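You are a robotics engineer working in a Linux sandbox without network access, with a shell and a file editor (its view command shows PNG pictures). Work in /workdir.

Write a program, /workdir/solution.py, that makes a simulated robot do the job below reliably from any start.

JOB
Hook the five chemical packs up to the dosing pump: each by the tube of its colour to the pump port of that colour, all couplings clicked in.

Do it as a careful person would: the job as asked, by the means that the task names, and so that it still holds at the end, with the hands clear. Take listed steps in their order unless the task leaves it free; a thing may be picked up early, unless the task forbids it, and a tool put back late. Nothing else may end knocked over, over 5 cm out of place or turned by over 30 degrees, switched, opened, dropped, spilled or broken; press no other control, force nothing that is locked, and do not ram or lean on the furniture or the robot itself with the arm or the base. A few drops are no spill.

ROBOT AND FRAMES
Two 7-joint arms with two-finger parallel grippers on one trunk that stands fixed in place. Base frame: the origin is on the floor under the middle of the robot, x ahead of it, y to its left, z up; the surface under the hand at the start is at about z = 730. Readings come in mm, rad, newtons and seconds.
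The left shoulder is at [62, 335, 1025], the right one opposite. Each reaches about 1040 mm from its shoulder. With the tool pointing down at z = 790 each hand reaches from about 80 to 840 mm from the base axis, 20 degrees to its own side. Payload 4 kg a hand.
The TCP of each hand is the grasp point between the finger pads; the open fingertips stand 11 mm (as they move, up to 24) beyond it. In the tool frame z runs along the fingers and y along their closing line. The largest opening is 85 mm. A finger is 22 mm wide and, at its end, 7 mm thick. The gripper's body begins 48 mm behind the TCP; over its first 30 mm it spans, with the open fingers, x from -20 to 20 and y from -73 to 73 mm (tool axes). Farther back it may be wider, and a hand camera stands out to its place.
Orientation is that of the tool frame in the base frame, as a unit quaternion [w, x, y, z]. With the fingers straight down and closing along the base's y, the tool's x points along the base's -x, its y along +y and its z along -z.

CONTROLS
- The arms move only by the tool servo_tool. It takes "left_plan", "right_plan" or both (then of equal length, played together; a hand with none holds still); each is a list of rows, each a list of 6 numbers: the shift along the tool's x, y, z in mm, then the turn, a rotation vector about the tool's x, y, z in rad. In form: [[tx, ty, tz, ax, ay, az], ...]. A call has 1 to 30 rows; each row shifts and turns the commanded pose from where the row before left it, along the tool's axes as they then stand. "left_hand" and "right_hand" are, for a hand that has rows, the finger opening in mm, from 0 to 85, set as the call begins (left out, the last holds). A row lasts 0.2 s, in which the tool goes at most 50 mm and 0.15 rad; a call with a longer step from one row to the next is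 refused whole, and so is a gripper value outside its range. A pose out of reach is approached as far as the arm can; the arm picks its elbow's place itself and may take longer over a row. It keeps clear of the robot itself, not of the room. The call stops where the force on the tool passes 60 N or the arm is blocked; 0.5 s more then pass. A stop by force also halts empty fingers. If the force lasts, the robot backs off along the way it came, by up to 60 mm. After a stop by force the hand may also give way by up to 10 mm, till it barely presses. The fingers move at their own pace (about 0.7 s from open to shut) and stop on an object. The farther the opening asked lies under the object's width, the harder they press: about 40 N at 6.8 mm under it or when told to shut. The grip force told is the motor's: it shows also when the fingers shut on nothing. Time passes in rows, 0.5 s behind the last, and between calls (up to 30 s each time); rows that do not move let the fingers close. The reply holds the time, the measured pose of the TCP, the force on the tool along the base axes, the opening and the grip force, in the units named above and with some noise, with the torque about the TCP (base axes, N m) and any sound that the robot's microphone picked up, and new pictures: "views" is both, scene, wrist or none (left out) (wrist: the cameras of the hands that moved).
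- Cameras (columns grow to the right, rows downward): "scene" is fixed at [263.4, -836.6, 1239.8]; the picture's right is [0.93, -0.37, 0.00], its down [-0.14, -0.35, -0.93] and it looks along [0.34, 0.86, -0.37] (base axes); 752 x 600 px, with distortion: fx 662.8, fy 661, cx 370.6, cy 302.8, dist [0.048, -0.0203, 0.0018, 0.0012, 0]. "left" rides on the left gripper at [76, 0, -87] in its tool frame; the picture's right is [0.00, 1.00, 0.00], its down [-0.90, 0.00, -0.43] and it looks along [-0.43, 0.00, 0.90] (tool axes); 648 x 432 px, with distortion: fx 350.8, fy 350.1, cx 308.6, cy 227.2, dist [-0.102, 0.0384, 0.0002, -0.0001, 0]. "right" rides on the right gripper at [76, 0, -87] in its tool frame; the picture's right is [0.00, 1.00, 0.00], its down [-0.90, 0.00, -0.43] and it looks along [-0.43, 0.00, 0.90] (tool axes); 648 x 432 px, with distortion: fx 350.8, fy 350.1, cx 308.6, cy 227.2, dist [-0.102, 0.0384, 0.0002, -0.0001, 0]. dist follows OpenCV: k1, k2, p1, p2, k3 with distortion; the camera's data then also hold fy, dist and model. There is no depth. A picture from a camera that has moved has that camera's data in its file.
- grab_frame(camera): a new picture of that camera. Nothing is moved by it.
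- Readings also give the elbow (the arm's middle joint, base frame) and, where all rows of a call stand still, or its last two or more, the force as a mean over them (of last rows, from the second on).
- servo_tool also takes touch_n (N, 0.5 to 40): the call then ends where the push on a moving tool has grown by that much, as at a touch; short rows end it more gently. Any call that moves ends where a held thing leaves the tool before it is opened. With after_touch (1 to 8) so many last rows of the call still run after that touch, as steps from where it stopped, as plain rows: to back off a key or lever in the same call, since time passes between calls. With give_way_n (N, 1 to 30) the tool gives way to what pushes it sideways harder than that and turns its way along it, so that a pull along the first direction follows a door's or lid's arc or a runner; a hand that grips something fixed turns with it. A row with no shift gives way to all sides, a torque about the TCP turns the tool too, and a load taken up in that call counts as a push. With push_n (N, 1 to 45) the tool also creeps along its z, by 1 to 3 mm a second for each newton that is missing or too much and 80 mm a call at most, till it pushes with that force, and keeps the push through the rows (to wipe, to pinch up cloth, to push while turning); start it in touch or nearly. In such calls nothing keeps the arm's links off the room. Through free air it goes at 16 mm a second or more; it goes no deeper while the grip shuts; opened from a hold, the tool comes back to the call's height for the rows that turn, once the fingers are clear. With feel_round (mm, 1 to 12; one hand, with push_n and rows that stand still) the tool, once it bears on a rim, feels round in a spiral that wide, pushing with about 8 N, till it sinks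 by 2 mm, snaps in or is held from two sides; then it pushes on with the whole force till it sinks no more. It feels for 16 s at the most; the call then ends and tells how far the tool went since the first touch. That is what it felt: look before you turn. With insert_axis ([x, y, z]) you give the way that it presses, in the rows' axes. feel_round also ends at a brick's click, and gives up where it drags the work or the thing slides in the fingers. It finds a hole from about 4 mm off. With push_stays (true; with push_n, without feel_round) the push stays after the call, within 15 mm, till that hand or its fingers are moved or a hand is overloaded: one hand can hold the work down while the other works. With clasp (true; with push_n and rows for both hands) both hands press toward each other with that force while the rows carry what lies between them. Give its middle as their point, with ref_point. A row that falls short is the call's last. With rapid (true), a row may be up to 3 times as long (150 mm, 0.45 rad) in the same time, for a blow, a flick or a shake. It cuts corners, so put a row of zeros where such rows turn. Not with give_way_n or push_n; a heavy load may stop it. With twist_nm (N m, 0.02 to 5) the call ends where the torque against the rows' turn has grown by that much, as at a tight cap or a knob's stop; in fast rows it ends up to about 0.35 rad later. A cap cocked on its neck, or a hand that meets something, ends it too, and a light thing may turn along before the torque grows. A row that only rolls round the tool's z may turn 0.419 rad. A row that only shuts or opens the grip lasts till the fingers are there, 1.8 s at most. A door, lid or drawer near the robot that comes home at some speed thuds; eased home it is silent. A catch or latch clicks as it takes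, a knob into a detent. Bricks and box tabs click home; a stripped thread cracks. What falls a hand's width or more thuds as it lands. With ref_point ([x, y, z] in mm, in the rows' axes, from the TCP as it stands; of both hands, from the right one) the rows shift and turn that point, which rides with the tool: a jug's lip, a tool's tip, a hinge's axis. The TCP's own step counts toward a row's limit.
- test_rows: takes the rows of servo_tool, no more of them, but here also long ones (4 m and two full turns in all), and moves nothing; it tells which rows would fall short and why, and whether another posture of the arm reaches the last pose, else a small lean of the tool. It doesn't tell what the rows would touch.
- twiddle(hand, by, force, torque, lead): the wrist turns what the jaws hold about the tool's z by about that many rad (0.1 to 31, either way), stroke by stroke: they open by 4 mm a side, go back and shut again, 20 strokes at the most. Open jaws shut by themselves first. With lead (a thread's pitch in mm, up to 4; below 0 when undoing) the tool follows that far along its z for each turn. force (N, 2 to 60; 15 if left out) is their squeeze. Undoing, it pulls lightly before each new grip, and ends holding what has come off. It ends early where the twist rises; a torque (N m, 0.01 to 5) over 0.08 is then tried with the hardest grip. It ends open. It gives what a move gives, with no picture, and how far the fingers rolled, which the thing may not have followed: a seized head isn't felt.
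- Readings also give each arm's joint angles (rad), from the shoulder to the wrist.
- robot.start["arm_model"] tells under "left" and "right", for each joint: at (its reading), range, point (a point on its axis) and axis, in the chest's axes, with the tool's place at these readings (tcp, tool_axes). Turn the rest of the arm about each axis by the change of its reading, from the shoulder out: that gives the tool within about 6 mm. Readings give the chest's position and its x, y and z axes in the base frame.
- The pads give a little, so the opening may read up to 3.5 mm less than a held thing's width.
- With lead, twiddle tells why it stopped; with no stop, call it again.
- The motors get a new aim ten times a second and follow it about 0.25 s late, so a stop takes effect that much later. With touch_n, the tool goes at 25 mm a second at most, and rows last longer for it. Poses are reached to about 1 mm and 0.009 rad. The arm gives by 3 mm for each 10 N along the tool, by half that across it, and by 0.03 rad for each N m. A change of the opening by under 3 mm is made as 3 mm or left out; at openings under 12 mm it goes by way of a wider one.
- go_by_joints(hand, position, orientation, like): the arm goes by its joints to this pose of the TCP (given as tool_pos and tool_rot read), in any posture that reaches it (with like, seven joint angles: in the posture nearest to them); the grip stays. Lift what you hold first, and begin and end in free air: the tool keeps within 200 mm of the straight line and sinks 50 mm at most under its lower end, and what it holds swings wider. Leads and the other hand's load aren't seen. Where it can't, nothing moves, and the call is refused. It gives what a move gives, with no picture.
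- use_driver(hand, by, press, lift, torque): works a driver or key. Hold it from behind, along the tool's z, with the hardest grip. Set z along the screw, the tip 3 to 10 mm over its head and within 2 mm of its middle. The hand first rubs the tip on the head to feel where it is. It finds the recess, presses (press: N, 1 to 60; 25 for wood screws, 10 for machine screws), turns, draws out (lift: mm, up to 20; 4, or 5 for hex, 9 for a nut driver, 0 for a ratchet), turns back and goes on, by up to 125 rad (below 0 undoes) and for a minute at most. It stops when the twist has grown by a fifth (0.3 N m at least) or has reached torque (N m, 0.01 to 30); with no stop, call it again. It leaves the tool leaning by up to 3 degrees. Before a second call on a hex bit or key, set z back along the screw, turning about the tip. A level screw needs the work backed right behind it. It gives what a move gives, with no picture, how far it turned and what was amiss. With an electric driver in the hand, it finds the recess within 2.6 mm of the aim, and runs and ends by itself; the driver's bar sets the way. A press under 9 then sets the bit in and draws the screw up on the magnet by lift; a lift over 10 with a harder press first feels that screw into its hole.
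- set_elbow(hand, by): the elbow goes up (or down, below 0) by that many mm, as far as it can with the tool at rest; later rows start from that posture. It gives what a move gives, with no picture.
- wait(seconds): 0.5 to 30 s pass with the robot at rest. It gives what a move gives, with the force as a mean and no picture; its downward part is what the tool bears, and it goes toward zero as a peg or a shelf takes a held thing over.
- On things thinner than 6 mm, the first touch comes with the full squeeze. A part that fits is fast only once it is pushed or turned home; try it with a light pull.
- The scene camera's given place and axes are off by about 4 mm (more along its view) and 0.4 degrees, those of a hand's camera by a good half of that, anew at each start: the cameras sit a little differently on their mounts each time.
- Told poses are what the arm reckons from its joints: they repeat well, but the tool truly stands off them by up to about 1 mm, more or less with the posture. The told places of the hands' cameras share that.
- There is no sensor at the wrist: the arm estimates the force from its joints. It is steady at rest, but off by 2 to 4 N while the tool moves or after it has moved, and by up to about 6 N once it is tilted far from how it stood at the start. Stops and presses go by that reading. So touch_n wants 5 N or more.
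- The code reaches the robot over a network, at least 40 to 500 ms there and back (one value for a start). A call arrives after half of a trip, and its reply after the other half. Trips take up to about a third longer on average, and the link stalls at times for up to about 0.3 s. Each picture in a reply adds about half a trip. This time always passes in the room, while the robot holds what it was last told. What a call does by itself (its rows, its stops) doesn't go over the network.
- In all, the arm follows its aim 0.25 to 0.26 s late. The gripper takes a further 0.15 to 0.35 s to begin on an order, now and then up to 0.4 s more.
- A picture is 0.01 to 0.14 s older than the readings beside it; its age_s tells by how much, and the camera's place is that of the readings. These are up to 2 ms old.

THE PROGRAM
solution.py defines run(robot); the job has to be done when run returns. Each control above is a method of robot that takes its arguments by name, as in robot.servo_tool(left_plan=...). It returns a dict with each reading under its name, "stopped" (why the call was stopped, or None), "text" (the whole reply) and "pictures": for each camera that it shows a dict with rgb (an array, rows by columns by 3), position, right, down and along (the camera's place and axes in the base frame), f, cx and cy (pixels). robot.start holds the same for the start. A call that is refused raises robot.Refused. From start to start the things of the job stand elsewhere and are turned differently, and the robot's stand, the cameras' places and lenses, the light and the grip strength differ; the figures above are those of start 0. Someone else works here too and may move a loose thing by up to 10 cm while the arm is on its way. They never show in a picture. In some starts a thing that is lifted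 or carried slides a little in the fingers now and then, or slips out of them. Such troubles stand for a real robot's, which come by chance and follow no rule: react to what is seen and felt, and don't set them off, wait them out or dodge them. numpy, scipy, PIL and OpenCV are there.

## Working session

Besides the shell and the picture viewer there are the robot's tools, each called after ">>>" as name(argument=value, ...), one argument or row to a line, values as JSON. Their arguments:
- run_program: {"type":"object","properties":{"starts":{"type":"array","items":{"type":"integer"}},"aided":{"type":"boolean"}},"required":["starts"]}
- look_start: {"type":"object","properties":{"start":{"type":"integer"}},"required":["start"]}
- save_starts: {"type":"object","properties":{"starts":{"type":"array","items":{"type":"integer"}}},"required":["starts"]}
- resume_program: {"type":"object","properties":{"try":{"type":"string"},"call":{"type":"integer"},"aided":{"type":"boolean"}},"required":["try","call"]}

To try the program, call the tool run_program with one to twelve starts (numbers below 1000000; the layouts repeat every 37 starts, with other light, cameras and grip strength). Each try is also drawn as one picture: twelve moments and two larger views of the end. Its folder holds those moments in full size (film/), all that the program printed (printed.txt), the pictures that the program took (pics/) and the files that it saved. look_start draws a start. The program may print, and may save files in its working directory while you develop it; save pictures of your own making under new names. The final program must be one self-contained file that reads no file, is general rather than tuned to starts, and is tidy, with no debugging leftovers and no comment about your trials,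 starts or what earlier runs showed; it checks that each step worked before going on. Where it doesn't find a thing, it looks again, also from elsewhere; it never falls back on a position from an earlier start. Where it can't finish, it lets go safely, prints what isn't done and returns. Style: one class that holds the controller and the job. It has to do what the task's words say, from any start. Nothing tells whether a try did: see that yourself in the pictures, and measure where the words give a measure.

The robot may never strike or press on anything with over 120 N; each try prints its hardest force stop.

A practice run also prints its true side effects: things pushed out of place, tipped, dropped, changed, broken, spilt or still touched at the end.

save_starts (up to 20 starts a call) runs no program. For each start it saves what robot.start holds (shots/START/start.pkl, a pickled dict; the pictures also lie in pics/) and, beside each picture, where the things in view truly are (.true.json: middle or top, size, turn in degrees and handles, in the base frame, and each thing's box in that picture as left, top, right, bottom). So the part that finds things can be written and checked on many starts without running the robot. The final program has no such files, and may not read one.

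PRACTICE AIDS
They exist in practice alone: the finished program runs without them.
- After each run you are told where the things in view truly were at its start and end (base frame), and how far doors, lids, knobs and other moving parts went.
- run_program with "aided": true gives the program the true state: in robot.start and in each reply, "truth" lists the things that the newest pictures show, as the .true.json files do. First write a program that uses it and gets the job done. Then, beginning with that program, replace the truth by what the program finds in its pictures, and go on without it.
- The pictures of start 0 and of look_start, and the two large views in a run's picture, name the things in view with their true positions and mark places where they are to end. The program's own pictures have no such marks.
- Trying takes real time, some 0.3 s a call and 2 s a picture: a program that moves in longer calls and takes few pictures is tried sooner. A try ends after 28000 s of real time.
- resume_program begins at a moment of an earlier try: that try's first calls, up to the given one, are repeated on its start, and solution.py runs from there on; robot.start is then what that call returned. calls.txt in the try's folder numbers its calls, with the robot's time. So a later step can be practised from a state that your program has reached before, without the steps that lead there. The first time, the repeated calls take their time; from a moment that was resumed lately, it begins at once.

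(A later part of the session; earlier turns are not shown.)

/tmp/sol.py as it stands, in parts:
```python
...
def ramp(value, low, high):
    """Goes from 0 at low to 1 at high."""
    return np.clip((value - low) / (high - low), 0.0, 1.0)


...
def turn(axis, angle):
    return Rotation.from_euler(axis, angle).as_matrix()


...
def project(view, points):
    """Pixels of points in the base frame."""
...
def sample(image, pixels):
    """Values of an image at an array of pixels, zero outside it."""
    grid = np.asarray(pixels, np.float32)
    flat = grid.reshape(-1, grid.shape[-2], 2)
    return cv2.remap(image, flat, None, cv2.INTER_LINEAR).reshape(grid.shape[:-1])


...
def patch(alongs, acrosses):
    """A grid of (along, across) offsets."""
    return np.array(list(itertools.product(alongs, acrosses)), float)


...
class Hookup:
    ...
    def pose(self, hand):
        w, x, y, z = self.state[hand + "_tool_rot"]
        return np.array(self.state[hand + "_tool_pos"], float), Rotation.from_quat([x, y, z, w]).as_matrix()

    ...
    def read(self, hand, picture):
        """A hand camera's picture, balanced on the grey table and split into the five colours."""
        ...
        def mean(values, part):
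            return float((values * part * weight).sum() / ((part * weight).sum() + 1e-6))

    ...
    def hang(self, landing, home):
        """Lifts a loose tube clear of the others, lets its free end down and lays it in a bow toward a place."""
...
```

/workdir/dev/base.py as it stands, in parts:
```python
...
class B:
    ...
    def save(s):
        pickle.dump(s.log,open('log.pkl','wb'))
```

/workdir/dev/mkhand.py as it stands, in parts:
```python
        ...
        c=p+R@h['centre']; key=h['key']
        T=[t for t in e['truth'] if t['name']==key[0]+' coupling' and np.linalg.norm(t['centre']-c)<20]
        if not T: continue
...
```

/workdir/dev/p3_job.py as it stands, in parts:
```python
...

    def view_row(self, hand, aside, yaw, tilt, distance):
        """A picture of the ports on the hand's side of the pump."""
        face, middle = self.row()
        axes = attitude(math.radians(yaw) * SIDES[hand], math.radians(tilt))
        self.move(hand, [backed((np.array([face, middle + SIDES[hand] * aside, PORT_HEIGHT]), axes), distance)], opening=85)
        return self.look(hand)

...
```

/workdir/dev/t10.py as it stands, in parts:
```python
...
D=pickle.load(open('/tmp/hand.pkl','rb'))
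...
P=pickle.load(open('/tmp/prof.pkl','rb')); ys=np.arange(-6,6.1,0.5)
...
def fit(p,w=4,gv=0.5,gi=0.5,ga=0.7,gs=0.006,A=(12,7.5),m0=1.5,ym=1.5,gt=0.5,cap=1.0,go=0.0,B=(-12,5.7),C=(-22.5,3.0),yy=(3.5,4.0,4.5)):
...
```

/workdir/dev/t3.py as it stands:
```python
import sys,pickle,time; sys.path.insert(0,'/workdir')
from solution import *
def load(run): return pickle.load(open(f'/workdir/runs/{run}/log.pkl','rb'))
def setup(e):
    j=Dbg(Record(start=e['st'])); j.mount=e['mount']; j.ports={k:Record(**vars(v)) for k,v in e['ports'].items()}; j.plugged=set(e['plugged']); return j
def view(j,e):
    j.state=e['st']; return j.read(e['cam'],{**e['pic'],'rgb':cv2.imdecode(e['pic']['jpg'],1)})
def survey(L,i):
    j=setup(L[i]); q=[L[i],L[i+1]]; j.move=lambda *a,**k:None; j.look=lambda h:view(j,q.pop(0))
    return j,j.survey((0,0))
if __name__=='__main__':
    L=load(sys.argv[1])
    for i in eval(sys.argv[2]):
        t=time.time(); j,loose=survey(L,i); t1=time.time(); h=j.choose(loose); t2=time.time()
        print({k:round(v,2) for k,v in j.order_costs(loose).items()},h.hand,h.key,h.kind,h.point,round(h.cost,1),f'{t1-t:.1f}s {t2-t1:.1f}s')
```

```bash
cd /workdir; grep -B6 -A1 "arm fell" runs/024_start17/trace.txt | cut -c1-250; grep -h -A1 SHORT runs/024_start19/trace.txt | cut -c1-330; python3 - <<'E'
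import pickle,numpy as np
np.set_printoptions(precision=2,suppress=True,linewidth=200)
J=pickle.load(open('runs/024_start17/js.pkl','rb'))
for t,h,j,p,F in J:
    if 352<t<425: print(f'{t:.1f}',h,np.round(p),np.array(j))
E
python3 - <<'E'
import numpy as np
A=np.load('/tmp/A.npy'); np.set_printoptions(precision=1,suppress=True,linewidth=200)
print(A[(abs(A[:,7])>=3)][:,[1,2,3,4,5,6,7,8,9,13,14,15]])
print(np.percentile(A[A[:,4]==1][:,13:16],[0,10,50,90,100],axis=0))
E
```

```text
[337s p40] loose r(599,60,2) r(600,46,21) y(602,-271,23) y(578,-211,22) g(543,328,77) g(586,322,81) missing 6
[337s p40]   order r29 y38 g21 under 
[337s p40] ADV left ('green', 'pack') tilted [542.8 327.8 737.5] cost 0.3 real 695s
[345s p41]   take tilted d1 t24 yaw77 o28.0 cost 0.3 [542.  324.6 737.5]
[355s p43]   held w14.8 lean 24.1 pitch 0.0 score 1.39 [542.6 327.5 737.5] [-3.4  0.  24.5]
[355s p43]   hang bend -1.0 side -1.0 yaw 0 tilt 66 spot [576.9 -68.5 737.5]
Trying again: the arm fell short
[462s p43]   re-posed left
--
[654s p56] loose r(599,63,7) r(601,46,21) y(602,-271,21) y(578,-211,22) g(590,312,35) g(533,-53,-60) missing 6
[654s p56]   order r35 y32 g21 under r<g1.5
[654s p56] ADV left ('green', 'pack') tilted [589.8 311.6 737.5] cost 0.1 real 1430s
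[662s p57]   take tilted d1 t24 yaw33 o28.0 cost 0.1 [587.2 309.8 738. ]
[671s p59]   held w14.8 lean 24.0 pitch 7.7 score 1.43 [589.5 311.8 739.2] [-3.7  0.  24. ]
[671s p59]   hang bend -1.0 side -1.0 yaw 0 tilt 68 spot [586.9 -78.5 737.5]
Trying again: the arm fell short
The arm keeps its posture: it found no way there; nothing moved
[310s p37]    SHORT left [672.  -48.  795.5] [653.8 -32.  842.9] [ 1.2  1.4  1.7  1.3 -1.5  1.3 -3.1] ['left hand out of reach, approached as far as the arm can: row 4 (row 4: joint 7 at its end (1 is at the shoulder); short by 4.0 mm and 0.0 rad)']
[321s p37]    touch 6.0 short [-2.9 -0.2  5.9] F [-0.7, 0.0, 0.9]
--
[473s p49]    SHORT right [ 636.9 -150.8  842. ] [ 794.9   74.8 1259. ] [ 1.   1.   1.9  0.7 -1.5  1.1 -3. ] ['right hand out of reach, approached as far as the arm can: row 9 (row 9: joint 7 at its end (1 is at the shoulder); short by 5.0 mm and 0.017 rad)']
Trying again: the arm fell short
352.9 left [541. 314. 759.] [ 0.01  0.89 -0.46  1.75 -2.09 -0.94 -2.48]
354.8 left [541. 314. 758.] [ 0.01  0.89 -0.46  1.76 -2.09 -0.94 -2.48]
357.6 left [541. 314. 798.] [-0.02  0.82 -0.49  1.74 -2.16 -0.99 -2.4 ]
361.4 left [604. 314. 842.] [-0.36  0.67 -0.55  2.15 -0.81 -0.43 -2.23]
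368.7 left [605. 314. 989.] [ 0.69  0.33  0.82  2.01 -0.85  0.33 -2.38]
375.4 left [ 605.  314. 1138.] [ 1.08  0.2   1.26  1.69 -0.37  0.75 -2.84]
381.9 left [ 606.  315. 1285.] [ 1.04  0.18  1.29  1.24 -0.32  1.17 -2.94]
390.0 left [ 619.  130. 1316.] [ 1.41  0.56  1.79  1.13 -0.69  1.22 -3.06]
396.0 left [ 626.    4. 1336.] [ 1.28  1.06  2.48  1.07 -1.52  1.51 -3.06]
398.7 left [ 580.    4. 1335.] [ 1.38  1.08  2.55  1.18 -1.48  1.56 -3.01]
415.3 left [ 569.  380. 1334.] [ 0.4   0.51  1.63  0.61 -1.05  2.02 -2.7 ]
[[  12.    30.     1.     1.     1.    -0.4   -3.    -1.     1.     1.     0.    -1. ]
 [  12.    44.     0.     1.     1.    -3.1   -4.    -4.     0.    14.    -6.    -1. ]
 [  12.    51.     1.     1.     1.    -2.8   -3.    -3.     1.     8.     0.    -1. ]
 [  12.    84.     0.     1.     1.     6.3    4.  -174.     2.     6.    -1.    -1. ]
 [  15.    30.     0.     1.     1.     2.5    3.     3.     0.    14.     4.    -1. ]
 [  16.    30.     0.     1.     1.    -3.6   -4.    -3.     1.    19.    -5.    -1. ]
 [  16.    58.     0.     4.     1.    -5.3   -3.    -5.     0.    15.    -5.     0. ]
 [  18.    23.     0.     1.     1.     4.9    3.     5.     2.    10.     2.     0. ]
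 [  18.    44.     0.     4.     0.     3.2    4.     3.    10.    13.     7.    -4. ]
 [  18.    98.     0.     1.     1.    -1.8   -3.  -182.     0.     2.     2.     0. ]
 [  20.    35.     1.     1.     1.    -3.6   -3.    -4.     2.     4.     1.    -1. ]
 [  20.    53.     1.     1.     1.    -3.3   -3.    -3.     0.     1.     1.    -1. ]
 [  20.    74.     1.     1.     1.    -1.8   -3.    -2.     1.    15.     0.     0. ]
 [  21.    58.     0.     1.     1.     6.1    5.     6.     1.     5.     1.    -1. ]
 [  21.    76.     0.     1.     1.    -4.7   -4.    -4.     1.    15.    -7.     0. ]
 [  22.    62.     0.     4.     0.    -5.1   -4.    -5.     0.    10.    -6.    -3. ]]
[[-3.  -7.  -3. ]
 [ 0.  -1.5 -2. ]
 [ 2.   0.  -1. ]
 [13.   2.   0. ]
 [21.   4.   1. ]]
```

```bash
cd /workdir; python3 - <<'E'
import pickle,numpy as np,glob,re
np.set_printoptions(precision=1,suppress=True,linewidth=200)
rows=[]
for run in sorted(glob.glob('runs/024_start*')):
    J=pickle.load(open(run+'/js.pkl','rb')); tr=open(run+'/trace.txt').read().split('\n')
    for k,l in enumerate(tr):
        m=re.match(r'\[(\d+)s p\d+\]\s+hang.*yaw (-?\d+) tilt (\d+) spot \[\s*([-\d.]+)\s+([-\d.]+)',l)
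        if not m: continue
        t0=int(m[1]); yaw=int(re.search(r'yaw(-?\d+)',[x for x in tr[:k] if ' take ' in x][-1])[1])
        S=[x for x in J if t0-1<=x[0]<=t0+70]; hand=S[0][1]; 
        top=max(range(len(S)),key=lambda i:S[i][3][2]); S=[x for x in S[:top+4] if x[1]==hand]
        sg=1 if hand=='left' else -1
        Q=np.array([x[2] for x in S]); 
        rows.append((abs(Q[:,6]).max(),run[14:],t0,hand[0],yaw*sg,int(m[3]),int(S[0][3][1]*sg),int(float(m[5])*sg),Q[0],Q[min(top,len(Q)-1)]))
for r in sorted(rows,key=lambda r:-r[0])[:26]: print('%.1f'%r[0],*r[1:])
print(len(rows))
J=pickle.load(open('runs/024_start19/js.pkl','rb'))
for t,h,j,p,F in J:
    if 280<t<311 or 408<t<474: print(f'{t:.1f}',h,np.round(p),np.array(j))
E
```

```text
3.1 19 415 r 2 76 435 -159 [-0.6  1.  -0.7  1.7 -1.9 -0.4 -0.9] [ 1.4  0.8  1.5  1.  -0.9  0.6 -3.1]
3.1 17 671 l 33 68 302 -78 [ 0.2  0.8 -0.2  2.  -1.4 -0.5 -2.5] [ 0.7  0.6  1.8  0.5 -1.1  2.1 -3. ]
3.1 17 355 l 77 66 314 -68 [ 0.   0.9 -0.5  1.8 -2.1 -0.9 -2.5] [ 1.3  1.1  2.5  1.1 -1.5  1.5 -3.1]
2.7 15 359 l 14 76 98 -310 [ 0.4  0.8 -0.3  1.8 -1.9 -0.6 -2. ] [ 0.8  0.6 -0.6  1.  -1.8 -0.7 -1.1]
2.7 16 198 r 20 48 122 173 [ 0.4  0.8 -0.3  1.9 -1.8 -0.6 -2.2] [ 0.1  0.2 -0.4  1.1 -2.7 -1.1 -0.5]
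2.6 17 970 l 11 66 171 -58 [ 0.3  0.8 -0.3  2.  -1.3 -0.6 -2.4] [ 0.7  0.4 -0.4  0.9 -2.  -1.2 -1.1]
2.6 18 86 r 31 76 354 -227 [-0.3  0.8 -0.6  2.4 -1.1 -0.7 -2.6] [ 0.7  0.6 -0.9  1.  -1.4 -1.1 -1.3]
2.6 19 203 l 31 50 -52 181 [ 0.6  1.2 -0.5  1.  -2.1 -1.1 -1.8] [-0.1  0.4 -0.7  0.9 -2.5 -1.1 -0.5]
2.6 20 606 l 13 48 114 -22 [ 0.4  0.8 -0.5  2.2 -1.5 -0.7 -2.5] [ 0.5  0.3 -0.7  1.  -2.1 -1.5 -1.1]
2.5 22 1003 l 4 40 124 284 [ 0.3  0.8 -0.4  2.1 -1.2 -0.6 -2.5] [-0.3  0.1 -0.5  1.1 -2.9 -1.2 -0.2]
2.5 20 1121 r 0 28 110 211 [ 0.2  0.9 -0.6  2.  -1.5 -0.7 -2.1] [-0.3  0.2 -0.9  1.  -2.8 -1.5 -0.4]
2.5 22 693 l 4 64 129 -125 [ 0.3  0.8 -0.4  2.1 -1.2 -0.7 -2.5] [ 0.9  0.5 -0.6  0.9 -1.8 -1.5 -1.3]
2.5 17 1635 l 1 48 111 191 [ 0.2  0.9 -0.5  1.8 -1.7 -0.5 -1.8] [-0.1  0.2 -0.7  1.1 -2.6 -1.1 -0.5]
2.5 17 1161 r 59 76 96 -151 [ 0.3  1.  -0.6  1.5 -2.3 -1.  -2.2] [ 0.8  0.5 -0.5  1.  -1.7 -1.2 -1.3]
2.5 16 764 l 41 48 94 128 [ 0.4  1.  -0.5  1.6 -2.  -0.9 -2.2] [ 0.1  0.2 -0.6  1.1 -2.5 -1.2 -0.7]
2.5 12 372 r 18 48 176 226 [ 0.2  0.9 -0.3  1.7 -1.9 -0.6 -1.7] [-0.3  0.2 -0.7  1.1 -2.7 -1.1 -0.4]
2.5 12 224 r 12 76 269 -214 [-0.   0.8 -0.3  2.1 -1.3 -0.4 -2.2] [ 0.4  0.6 -0.8  0.9 -2.  -0.6 -0.7]
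2.5 12 746 l 85 74 198 -117 [ 0.1  1.1 -0.5  1.1 -2.4 -1.1 -2.2] [ 0.6  0.5 -0.5  0.9 -1.7 -1.  -1.2]
2.4 18 895 r -11 44 11 241 [ 0.3  0.9 -0.6  1.9 -1.4 -0.7 -2. ] [-0.4  0.2 -0.8  1.1 -2.7 -1.2 -0.5]
2.4 20 95 r 16 48 137 101 [ 0.3  0.8 -0.5  2.1 -1.6 -0.6 -2.4] [ 0.1  0.3 -0.7  1.  -2.4 -1.3 -0.7]
2.4 18 203 r 34 38 182 241 [ 0.1  0.9 -0.7  2.  -1.7 -0.9 -2.4] [-0.7  0.3 -1.3  1.1 -2.5 -1.4 -0.5]
2.4 22 824 l -29 48 -43 64 [ 0.3  1.  -0.6  1.6 -1.8 -0.6 -1.3] [ 0.4  0.3 -0.5  1.  -2.4 -1.3 -0.8]
2.3 15 213 l 14 58 -72 -40 [ 0.6  1.  -0.4  1.4 -2.1 -0.9 -1.8] [ 0.7  0.4 -0.4  1.  -2.1 -1.3 -1.1]
2.3 18 333 r 30 48 -72 71 [ 0.7  1.1 -0.6  1.3 -2.1 -1.1 -2.1] [ 0.2  0.1 -0.7  1.2 -2.4 -1.3 -0.9]
2.3 22 375 r 31 42 -56 165 [ 0.6  1.  -0.5  1.4 -2.1 -1.1 -2.1] [ 0.   0.1 -0.6  1.1 -2.7 -1.3 -0.5]
2.3 23 684 r 27 74 287 -169 [ 0.   0.8 -0.3  1.9 -1.7 -0.5 -2. ] [ 0.6  0.6 -0.7  0.9 -1.7 -1.  -1.2]
64
281.9 right [ 431. -479. 1080.] [-1.5  0.6 -1.7  1.6 -2.5 -1.4 -0.2]
284.3 left [645. 132. 896.] [ 0.9  1.1  1.4  1.3 -1.1  1.4 -2.8]
288.6 left [642. 145. 794.] [ 0.5  0.8  0.4  1.7 -1.   0.4 -2.1]
290.1 left [648. 140. 779.] [ 0.5  0.8  0.4  1.7 -1.   0.4 -2.1]
291.9 left [655. 138. 758.] [ 0.5  0.9  0.3  1.7 -1.1  0.3 -2.1]
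293.9 left [656. 138. 758.] [ 0.5  0.9  0.3  1.7 -1.   0.3 -2.1]
298.2 left [635. 139. 842.] [ 0.6  0.7  0.5  1.7 -0.9  0.5 -2.3]
302.8 left [635.  75. 906.] [ 1.1  0.8  1.   1.5 -0.8  0.8 -3. ]
307.0 left [636.  12. 841.] [ 1.2  1.1  1.2  1.4 -1.   0.9 -3.1]
308.8 left [654.  12. 866.] [ 1.2  1.1  1.3  1.4 -1.1  1.  -3.1]
310.5 left [654. -32. 843.] [ 1.2  1.4  1.7  1.3 -1.5  1.3 -3.1]
409.3 right [ 647. -436.  794.] [-0.7  0.9 -0.7  1.7 -1.9 -0.5 -0.8]
410.7 right [ 654. -436.  780.] [-0.6  0.9 -0.7  1.7 -1.9 -0.5 -0.9]
412.8 right [ 663. -436.  758.] [-0.6  1.  -0.7  1.7 -1.9 -0.4 -0.9]
414.6 right [ 663. -436.  758.] [-0.6  1.  -0.7  1.7 -1.9 -0.4 -0.9]
417.5 right [ 637. -436.  797.] [-0.7  0.9 -0.7  1.8 -1.9 -0.5 -0.8]
420.5 right [ 662. -435.  842.] [-0.9  1.  -1.   2.  -0.6 -0.6 -1.8]
427.0 right [ 662. -436.  990.] [-0.7  0.4 -0.5  1.9 -1.3 -0.  -1.6]
433.4 right [ 662. -435. 1138.] [-0.   0.2  0.3  1.7 -0.6  0.5 -2.4]
440.7 right [ 662. -434. 1285.] [ 0.1  0.2  0.4  1.2 -0.4  1.  -2.7]
453.0 right [ 673. -140. 1317.] [ 1.2  0.6  1.6  1.  -0.7  1.2 -3.1]
466.3 right [ 687.  158. 1353.] [ 1.4  0.8  1.5  1.  -0.9  0.6 -3.1]
469.0 right [ 688.  159. 1352.] [ 1.4  0.8  1.5  1.  -0.9  0.6 -3.1]
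473.1 right [ 795.   75. 1259.] [ 1.   1.   1.9  0.7 -1.5  1.1 -3. ]
```

```bash
cd /workdir; python3 - <<'E'
import pickle,numpy as np,glob,re
np.set_printoptions(precision=1,suppress=True,linewidth=200)
J=pickle.load(open('runs/024_start19/js.pkl','rb'))
for t,h,j,p,F in J:
    if 255<t<290 and h=='left': print(f'{t:.1f}',h,np.round(p),np.array(j))
for run in sorted(glob.glob('runs/024_start*'))+sorted(glob.glob('runs/019_start*')):
    J=pickle.load(open(run+'/js.pkl','rb')); st={'left':None,'right':None}; out=[]
    for t,h,j,p,F in J:
        b=(j[2]>0,j[5]>0)
        if b!=st[h] and t>25 and st[h] is not None: out.append(f"{t:.0f}{h[0]}:{int(b[0])}{int(b[1])}@{p[0]:.0f},{p[1]:.0f},{p[2]:.0f}")
        st[h]=b
    print(run[5:],' '.join(out))
E
sed -n 1,8p runs/024_start17/calls.txt | cut -c1-200; grep -c "keeps its posture" runs/024*/trace.txt | tr '\n' ' '
```

```text
255.9 left [634. 202. 842.] [ 0.8  0.8  0.8  1.8 -1.   0.5 -2.6]
257.7 left [652. 203. 865.] [ 0.8  0.8  0.9  1.7 -0.9  0.6 -2.6]
260.6 left [672. 262. 794.] [ 0.5  0.9  0.7  1.7 -1.1  0.5 -2.3]
262.1 left [684. 262. 795.] [ 0.5  0.9  0.7  1.7 -1.1  0.5 -2.4]
263.3 left [694. 263. 794.] [ 0.5  0.9  0.7  1.6 -1.1  0.5 -2.4]
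267.3 left [712. 261. 795.] [ 0.5  1.   0.7  1.5 -1.   0.6 -2.5]
269.2 left [712. 261. 795.] [ 0.5  1.   0.7  1.5 -1.   0.6 -2.5]
270.2 left [703. 261. 819.] [ 0.6  0.9  0.8  1.5 -1.   0.7 -2.5]
272.0 left [703. 261. 819.] [ 0.6  0.9  0.8  1.5 -1.   0.7 -2.5]
273.6 left [647. 261. 895.] [ 0.7  0.7  0.9  1.7 -0.9  0.7 -2.6]
275.6 left [ 547.   91. 1056.] [ 1.   0.9  1.4  1.  -0.9  1.9 -3.1]
284.3 left [645. 132. 896.] [ 0.9  1.1  1.4  1.3 -1.1  1.4 -2.8]
288.6 left [642. 145. 794.] [ 0.5  0.8  0.4  1.7 -1.   0.4 -2.1]
024_start12 40l:00@590,142,1031 55r:00@589,-257,1031 110l:11@626,363,842 312l:00@542,184,1054
024_start15 34l:00@498,76,1033 54r:00@499,-351,1032 266l:10@561,259,795 269l:00@583,260,795
024_start16 49r:00@543,-251,1031 64l:00@487,186,1057
024_start17 38l:00@549,226,1032 54r:00@550,-175,1030 369l:11@605,314,989 465l:00@437,322,1056 683l:11@612,302,989 794l:10@610,234,990 801l:00@610,233,1138
024_start18 38l:00@488,107,1030 53r:00@487,-293,1031 386r:01@557,-319,794 387r:00@570,-319,795 428r:11@616,-309,782 431r:00@616,-310,796
024_start19 38l:00@596,96,1032 54r:00@599,-322,1030 252l:11@635,261,842 353l:00@487,172,1054 433r:11@662,-435,1138 546r:00@486,-471,1055 572r:11@662,-337,842 584r:00@662,-337,1137
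024_start20 38l:00@500,232,1031 56r:00@500,-168,1030 177r:11@616,-315,789 181r:00@619,-316,800 979l:10@572,312,794 981l:00@586,312,795 1192r:10@610,-315,786 1195r:00@609,-314,796
024_start21 35l:00@497,147,1031 49r:00@491,-252,1032
024_start22 66r:00@437,-342,1056 426r:10@523,-261,842 428r:00@542,-259,866 431r:11@556,-319,794 432r:00@570,-319,795 872l:10@534,249,842 874l:00@550,248,865 877l:10@569,309,794 879l:00@592,309,796 908l:10@565,308,795 909l:00@578,308,794 922l:11@616,309,788 925l:00@618,307,800
024_start23 36l:00@544,84,1032 53r:00@551,-301,1032
019_start1 40l:00@546,152,1032 56r:00@546,-250,1033
019_start10 42l:00@599,100,1031 60r:00@599,-299,1032
019_start11 40l:00@494,205,1031 57r:00@488,-222,1032
019_start12 40l:00@590,142,1031 56r:00@589,-258,1031
019_start13 38l:00@486,106,1029 54r:00@489,-292,1032
019_start14 35l:00@546,115,1030 51r:00@552,-301,1031
019_start8 35l:00@484,287,1033 51r:00@492,-132,1030
019_start9 50l:00@548,196,1032 66r:00@544,-229,1032
1 3.3 s servo_tool
2 14.3 s go_by_joints
3 16.4 s servo_tool
4 36.3 s go_by_joints
5 38.4 s servo_tool
6 38.6 s grab_frame
7 40.6 s servo_tool
8 40.9 s grab_frame
runs/024_start12/trace.txt:0 runs/024_start15/trace.txt:0 runs/024_start16/trace.txt:1 runs/024_start17/trace.txt:1 runs/024_start18/trace.txt:0 runs/024_start19/trace.txt:0 runs/024_start20/trace.txt:0 runs/024_start21/trace.txt:0 runs/024_start22/trace.txt:1 runs/024_start23/trace.txt:0 
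```

```bash
cd /workdir; python3 - <<'E'
import sys; sys.path.insert(0,'/workdir/dev')
from t10 import *
K=dict(gv=1,gi=0.25,gs=0.015,w=6,ga=1.0)
rows=[]
for k in range(2,len(D)):
    d=D[k]
    if not(d['e']['tag']=='line_up' and d['z']<815 and D[k-1]['i']==d['i']-1 and D[k-1]['z']>815 and d['lean']>8): continue
    c=k-1
    while D[c]['e']['tag']!='crowded' and D[c]['run']==d['run']: c-=1
    l,s,sc=fit(P[k-1],**K); l0,s0,_=fit(P[c],**K)
    j=setup(d['e']); p,R=j.pose(d['e']['cam']); dd=R@(d['mid']-d['e']['hold']['centre'])
    rows.append((int(d['run'][9:]),d['i'],s,s0,*dd,d['lean']-d['est']))
A=np.array(rows); print(len(A)); print(A[(abs(A[:,2])>1.3)|(abs(A[:,6])>1.4)])
print(np.linalg.lstsq(np.c_[A[:,4],A[:,6],np.ones(len(A))],A[:,2],rcond=None)[0]*10, np.corrcoef(A[:,2],A[:,6])[0,1],np.corrcoef(A[:,2]-A[:,3],A[:,6])[0,1], (A[:,2]-A[:,3]).std())
E
```

```text
220
[[ 13.  101.   -2.4  -2.3   0.8  -0.2  -2.2  -6.1]
 [ 13.  103.   -2.3  -2.3   0.9  -0.4  -2.2  -6.9]
 [ 13.  105.   -2.3  -2.3  -0.2   0.1  -2.1  -6.9]
 [  9.   89.   -1.3  -1.3  -5.9   0.5   0.3   1.4]
 [  9.   91.   -1.5  -1.3  -5.8   0.7   0.2   1.2]
 [ 12.   62.    0.9  -0.1  -1.1   0.5   2.2  -3.5]
 [ 16.   37.   -0.5  -1.    3.7   0.6  -1.4   0.7]
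 [ 16.   65.   -1.8  -1.7  -2.9   1.    1.1   2.2]
 [ 16.  126.    1.4   0.4   0.5   0.8   0.2  -0.8]
 [ 17.   65.   -1.8  -1.1   0.4   0.4  -0.6  -6.8]
 [ 17.  119.   -1.6  -1.3  -0.5  -0.2   0.4   1.4]
 [ 18.   98.   -1.5  -1.1  -1.8   0.1  -0.4   0.1]
 [ 22.   41.    1.5   1.1   1.4   0.7  -0.1  -0.8]
 [ 22.   80.    1.4   0.3   0.2  -0.6   0.1   0.2]
 [ 23.   65.   -2.   -2.5  -0.    0.6  -2.7   0.8]
 [ 23.   93.   -2.1  -0.2  -0.1   0.5  -0.4   0.2]]
[ 1.3  3.4 -0.8] 0.30222832114920256 0.016468986435311247 0.486351741570773
```

```bash
cd /workdir; cat > dev/t11.py <<'E'
import sys,glob; sys.path.insert(0,'/workdir/dev')
from t3 import *
def find(self,view,key):
    port,own=self.ports[key],view.tints[key[0]]*view.clear
    spots=port.pos+patch(range(-110,21,2),range(-44,45,2))@np.eye(3)[:2]
    white=ramp(view.saturation,0.35,0.2)*ramp(view.value,0.6,1.0)*view.clear
    arc=np.c_[np.zeros(5),np.cos(np.arange(5)*np.pi/4),np.sin(np.arange(5)*np.pi/4)]
    line=lambda alongs,h:np.array([(-a,y,h) for a in alongs for y in(-0.4*h,0.4*h)])
    terms=((own,13.8*arc,1.0),(own,22.0*arc,-1.0),(own,line((6,13,20),7.0),1.0),(white-own,line((28,31),4.0),1.0),(own,line((39,43),2.0),0.5))
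    best=None
    M=[sum(g*sample(l,project(view,spots[:,None]+part@turn('z',yaw).T)).mean(1) for l,part,g in terms) for yaw in(-0.25,0,0.25)]
    M=np.max(M,0); return spots[M.argmax()],M.max()
rows=[]
for run in sys.argv[1:]:
    L=load(run); last={}
    for i,e in enumerate(L):
        if e['tag'] not in('survey','view_row') or not e['plugged']: continue
        j=setup(e); v=view(j,e)
        for key in j.plugged:
            p=j.ports[key].pos
            T=[np.array(t['centre']) for t in e['truth'] if t['name']==key[0]+' coupling' and abs(t['centre'][2]-775)<4 and np.linalg.norm(t['centre']-p)<130]
            pos,sc=find(j,v,key)
            tp=T[0]+(12,0,0) if T else p*np.nan
            rows.append((int(run[9:]),i,e['tag']=='survey',key[1]=='pump',sc,*(pos-tp)[:2],*(pos-p)[:2]))
A=np.array(rows,float); np.save('/tmp/T.npy',A); err=np.hypot(A[:,5],A[:,6])
for lo,hi in((0,1.5),(1.5,2),(2,2.25),(2.25,2.5),(2.5,2.75),(2.75,3),(3,4)):
    k=(A[:,4]>=lo)&(A[:,4]<hi); print(lo,hi,k.sum(),'no truth',np.isnan(err[k]).sum(),'good',(err[k]<7).sum(),'bad',(err[k]>=7).sum())
k=A[:,4]>2.5; print(np.nanpercentile(A[k,5],[1,50,99]),np.nanpercentile(A[k,6],[1,50,99])); print(A[k&((err>=7)|(A[:,7]<-15))])
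E
time python3 dev/t11.py 024_start16 024_start18 024_start12 024_start20 024_start23 019_start8
```

```text
0 1.5 384 no truth 13 good 3 bad 368
1.5 2 150 no truth 0 good 19 bad 131
2 2.25 20 no truth 1 good 4 bad 15
2.25 2.5 47 no truth 0 good 12 bad 35
2.5 2.75 51 no truth 1 good 19 bad 31
2.75 3 42 no truth 1 good 19 bad 22
3 4 612 no truth 0 good 573 bad 39
[-4.4  0.1 19.7] [-30.8  -0.7  30.8]
[[ 16.   52.    1.  ... -11.    0.   -8. ]
 [ 16.   60.    1.  ... -10.    0.   -8. ]
 [ 16.   66.    1.  ...  -8.   -4.   -6. ]
 ...
 [  8.   89.    0.  ... -30.6   8.  -32. ]
 [  8.   92.    0.  ... -28.5  14.  -32. ]
 [  8.   92.    0.  ...  32.3  10.   34. ]]
real	0m31.061s
user	0m30.458s
sys	0m0.361s
```

```bash
cd /workdir; python3 - <<'E'
import numpy as np
np.set_printoptions(precision=1,suppress=True,linewidth=200,threshold=9999)
A=np.load('/tmp/T.npy'); err=np.hypot(A[:,5],A[:,6]); k=A[:,4]>2.9
print(A[k&((err>=7)|(A[:,7]<-15))][::2])
print(np.percentile(A[(err<7)&k,4],[5,25,50,75]))
E
```

```text
[[ 16.   52.    1.    1.    3.5   0.1 -11.    0.   -8. ]
 [ 16.   66.    1.    1.    3.4   1.   -8.   -4.   -6. ]
 [ 16.   74.    1.    0.    3.5   1.9   6.6 -22.  -22. ]
 [ 16.   78.    1.    0.    3.2   2.9   2.6 -80.   -2. ]
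 [ 16.   78.    1.    1.    3.4   0.9  -0.6 -38.   26. ]
 [ 16.   79.    1.    1.    2.9   0.  -12.  -40.   -2. ]
 [ 16.   82.    1.    1.    3.5   0.3  -0.5 -20.    6. ]
 [ 16.   82.    1.    1.    3.4   2.    2.  -38.   12. ]
 [ 16.   83.    1.    1.    3.3   0.3 -10.5 -20.   -4. ]
 [ 16.   89.    1.    1.    3.5   0.3  -0.5 -20.    6. ]
 [ 16.   89.    1.    1.    3.4   2.    2.  -38.   12. ]
 [ 16.   90.    1.    1.    3.3   0.3  -4.5 -20.    2. ]
 [ 16.   93.    1.    1.    3.5   0.3  -0.5 -20.    6. ]
 [ 16.   93.    1.    1.    3.4   2.   -1.  -28.    4. ]
 [ 16.   94.    1.    1.    3.4   0.  -12.  -40.   -2. ]
 [ 16.   97.    1.    0.    3.1   0.9   4.6 -74.    6. ]
 [ 16.   97.    1.    1.    3.4  -0.    1.  -30.    6. ]
 [ 16.   98.    1.    1.    3.3  -0.8  -7.4 -14.   -4. ]
 [ 16.  101.    1.    1.    3.3   0.  -12.  -40.   -2. ]
 [ 16.  102.    1.    0.    3.    2.9   2.6 -70.    4. ]
 [ 16.  102.    1.    1.    3.4   2.   -1.  -28.    4. ]
 [ 16.  105.    1.    0.    3.1   1.9   3.6 -66.    2. ]
 [ 16.  105.    1.    1.    3.4  -0.    1.  -30.    6. ]
 [ 16.  106.    1.    1.    3.3   0.  -12.  -40.   -2. ]
 [ 16.  109.    1.    1.    3.4   1.2  -7.4 -12.   -4. ]
 [ 16.  110.    1.    0.    3.1   2.9   2.6 -56.   -6. ]
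 [ 16.  110.    1.    1.    3.5  -0.    1.  -30.    6. ]
 [ 16.  113.    1.    1.    3.3   2.   -9.  -38.    0. ]
 [ 16.  114.    1.    1.    3.1  -1.7  -0.5 -22.    6. ]
 [ 16.  114.    1.    1.    3.4   2.    0.  -28.    4. ]
 [ 16.  117.    1.    0.    3.    1.9   6.6 -52.   -4. ]
 [ 16.  117.    1.    1.    3.4   2.    0.  -28.    4. ]
 [ 16.  118.    1.    1.    3.2   2.  -11.  -38.   -2. ]
 [ 16.  120.    1.    1.    3.4   1.2  -8.4 -12.   -6. ]
 [ 16.  121.    1.    0.    3.1  -0.1   8.6 -48.   -4. ]
 [ 16.  121.    1.    1.    3.5  -0.    2.  -30.    6. ]
 [ 16.  127.    0.    0.    3.4   1.9   1.6 -42.  -14. ]
 [ 16.  127.    0.    1.    3.5   2.   -3.  -26.    0. ]
 [ 16.  128.    0.    0.    3.4   1.9   7.6 -42.   -8. ]
 [ 16.  130.    0.    1.    3.4  -2.   -7.9  -2.   -8. ]
 [ 16.  130.    0.    1.    3.4  -2.   -9.  -30.   -6. ]
 [ 16.  131.    0.    1.    3.2  -2.  -11.  -30.   -8. ]
 [ 18.   71.    1.    0.    3.5  -0.2  -3.8 -18.   28. ]
 [ 18.   86.    1.    0.    3.5   2.8  -3.8 -16.   28. ]
 [ 18.  103.    0.    0.    3.5   2.8  -3.8 -16.   28. ]
 [ 12.   38.    1.    1.    3.1  -4.6   7.5  -4.   10. ]
 [ 20.   90.    1.    1.    3.1  -1.3  -8.7  -2.   -8. ]
 [ 23.   60.    1.    1.    3.2  -3.  -11.   -4.  -10. ]
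 [ 23.   76.    1.    1.    3.2  -2.  -10.   -2.   -8. ]
 [ 23.   87.    1.    1.    3.2  -2.  -10.   -2.   -8. ]
 [  8.   56.    1.    1.    3.2  -3.6 -11.2  -4.  -10. ]
 [  8.   82.    1.    1.    3.2  -3.6 -11.2  -4.  -10. ]]
[3.1 3.4 3.5 3.5]
```

```bash
cd /workdir; mkdir -p dev/bak_024 && cp dev/p0_head.py dev/p1_see.py dev/p2_move.py dev/p3_job.py dev/p9_debug.py dev/bak_024/; cat dev/ed.py; grep -n "blend\|\.yaw\b" dev/p0_head.py dev/p1_see.py dev/p2_move.py dev/p3_job.py | grep -i "port\|blend"
```

```text
def sub(path, old, new, count=1):
    s=open(path).read(); assert old in s, (path, old[:60]); open(path,'w').write(s.replace(old,new,count))
def block(path, start, end, new):
    s=open(path).read(); i=s.index(start); k=s.index(end,i); open(path,'w').write(s[:i]+new+s[k:])
H='dev/p0_head.py'; M='dev/p2_move.py'; J='dev/p3_job.py'; S='dev/p1_see.py'; D='dev/p9_debug.py'
dev/p0_head.py:111:def blend(first, last, share):
dev/p1_see.py:117:            rows, columns = pixels_within(view, project(view, prism(pos, heading(port.yaw), ((0.0, 6.5),))))
dev/p1_see.py:123:        across = heading(port.yaw + np.pi / 2)
dev/p1_see.py:140:        found = [(port.pos, port.yaw, BOXES["pack"]) for (_, kind), port in self.ports.items() if kind == "pack"]
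dev/p1_see.py:156:            paint(clear, project(view, prism(port.pos, heading(port.yaw), ((-38.0, 10.0), (0.0, 14.0)))), 0)
dev/p2_move.py:107:            gaps.append(np.linalg.norm(balls - port.pos + out * heading(port.yaw), axis=1) - 9.0)
dev/p3_job.py:162:        axes = attitude(port.yaw, TILT)
dev/p3_job.py:416:        axes = attitude(port.yaw, self.holding.lean)
dev/p3_job.py:417:        centre = port.pos + turn("z", port.yaw) @ (-NOSE - gap, aside, above)
dev/p3_job.py:440:        inward, across = heading(port.yaw), heading(port.yaw + np.pi / 2)
dev/p3_job.py:454:        self.note_port(key, port.pos - min(gap, 0.0) * inward, port.yaw, 0.0)
```

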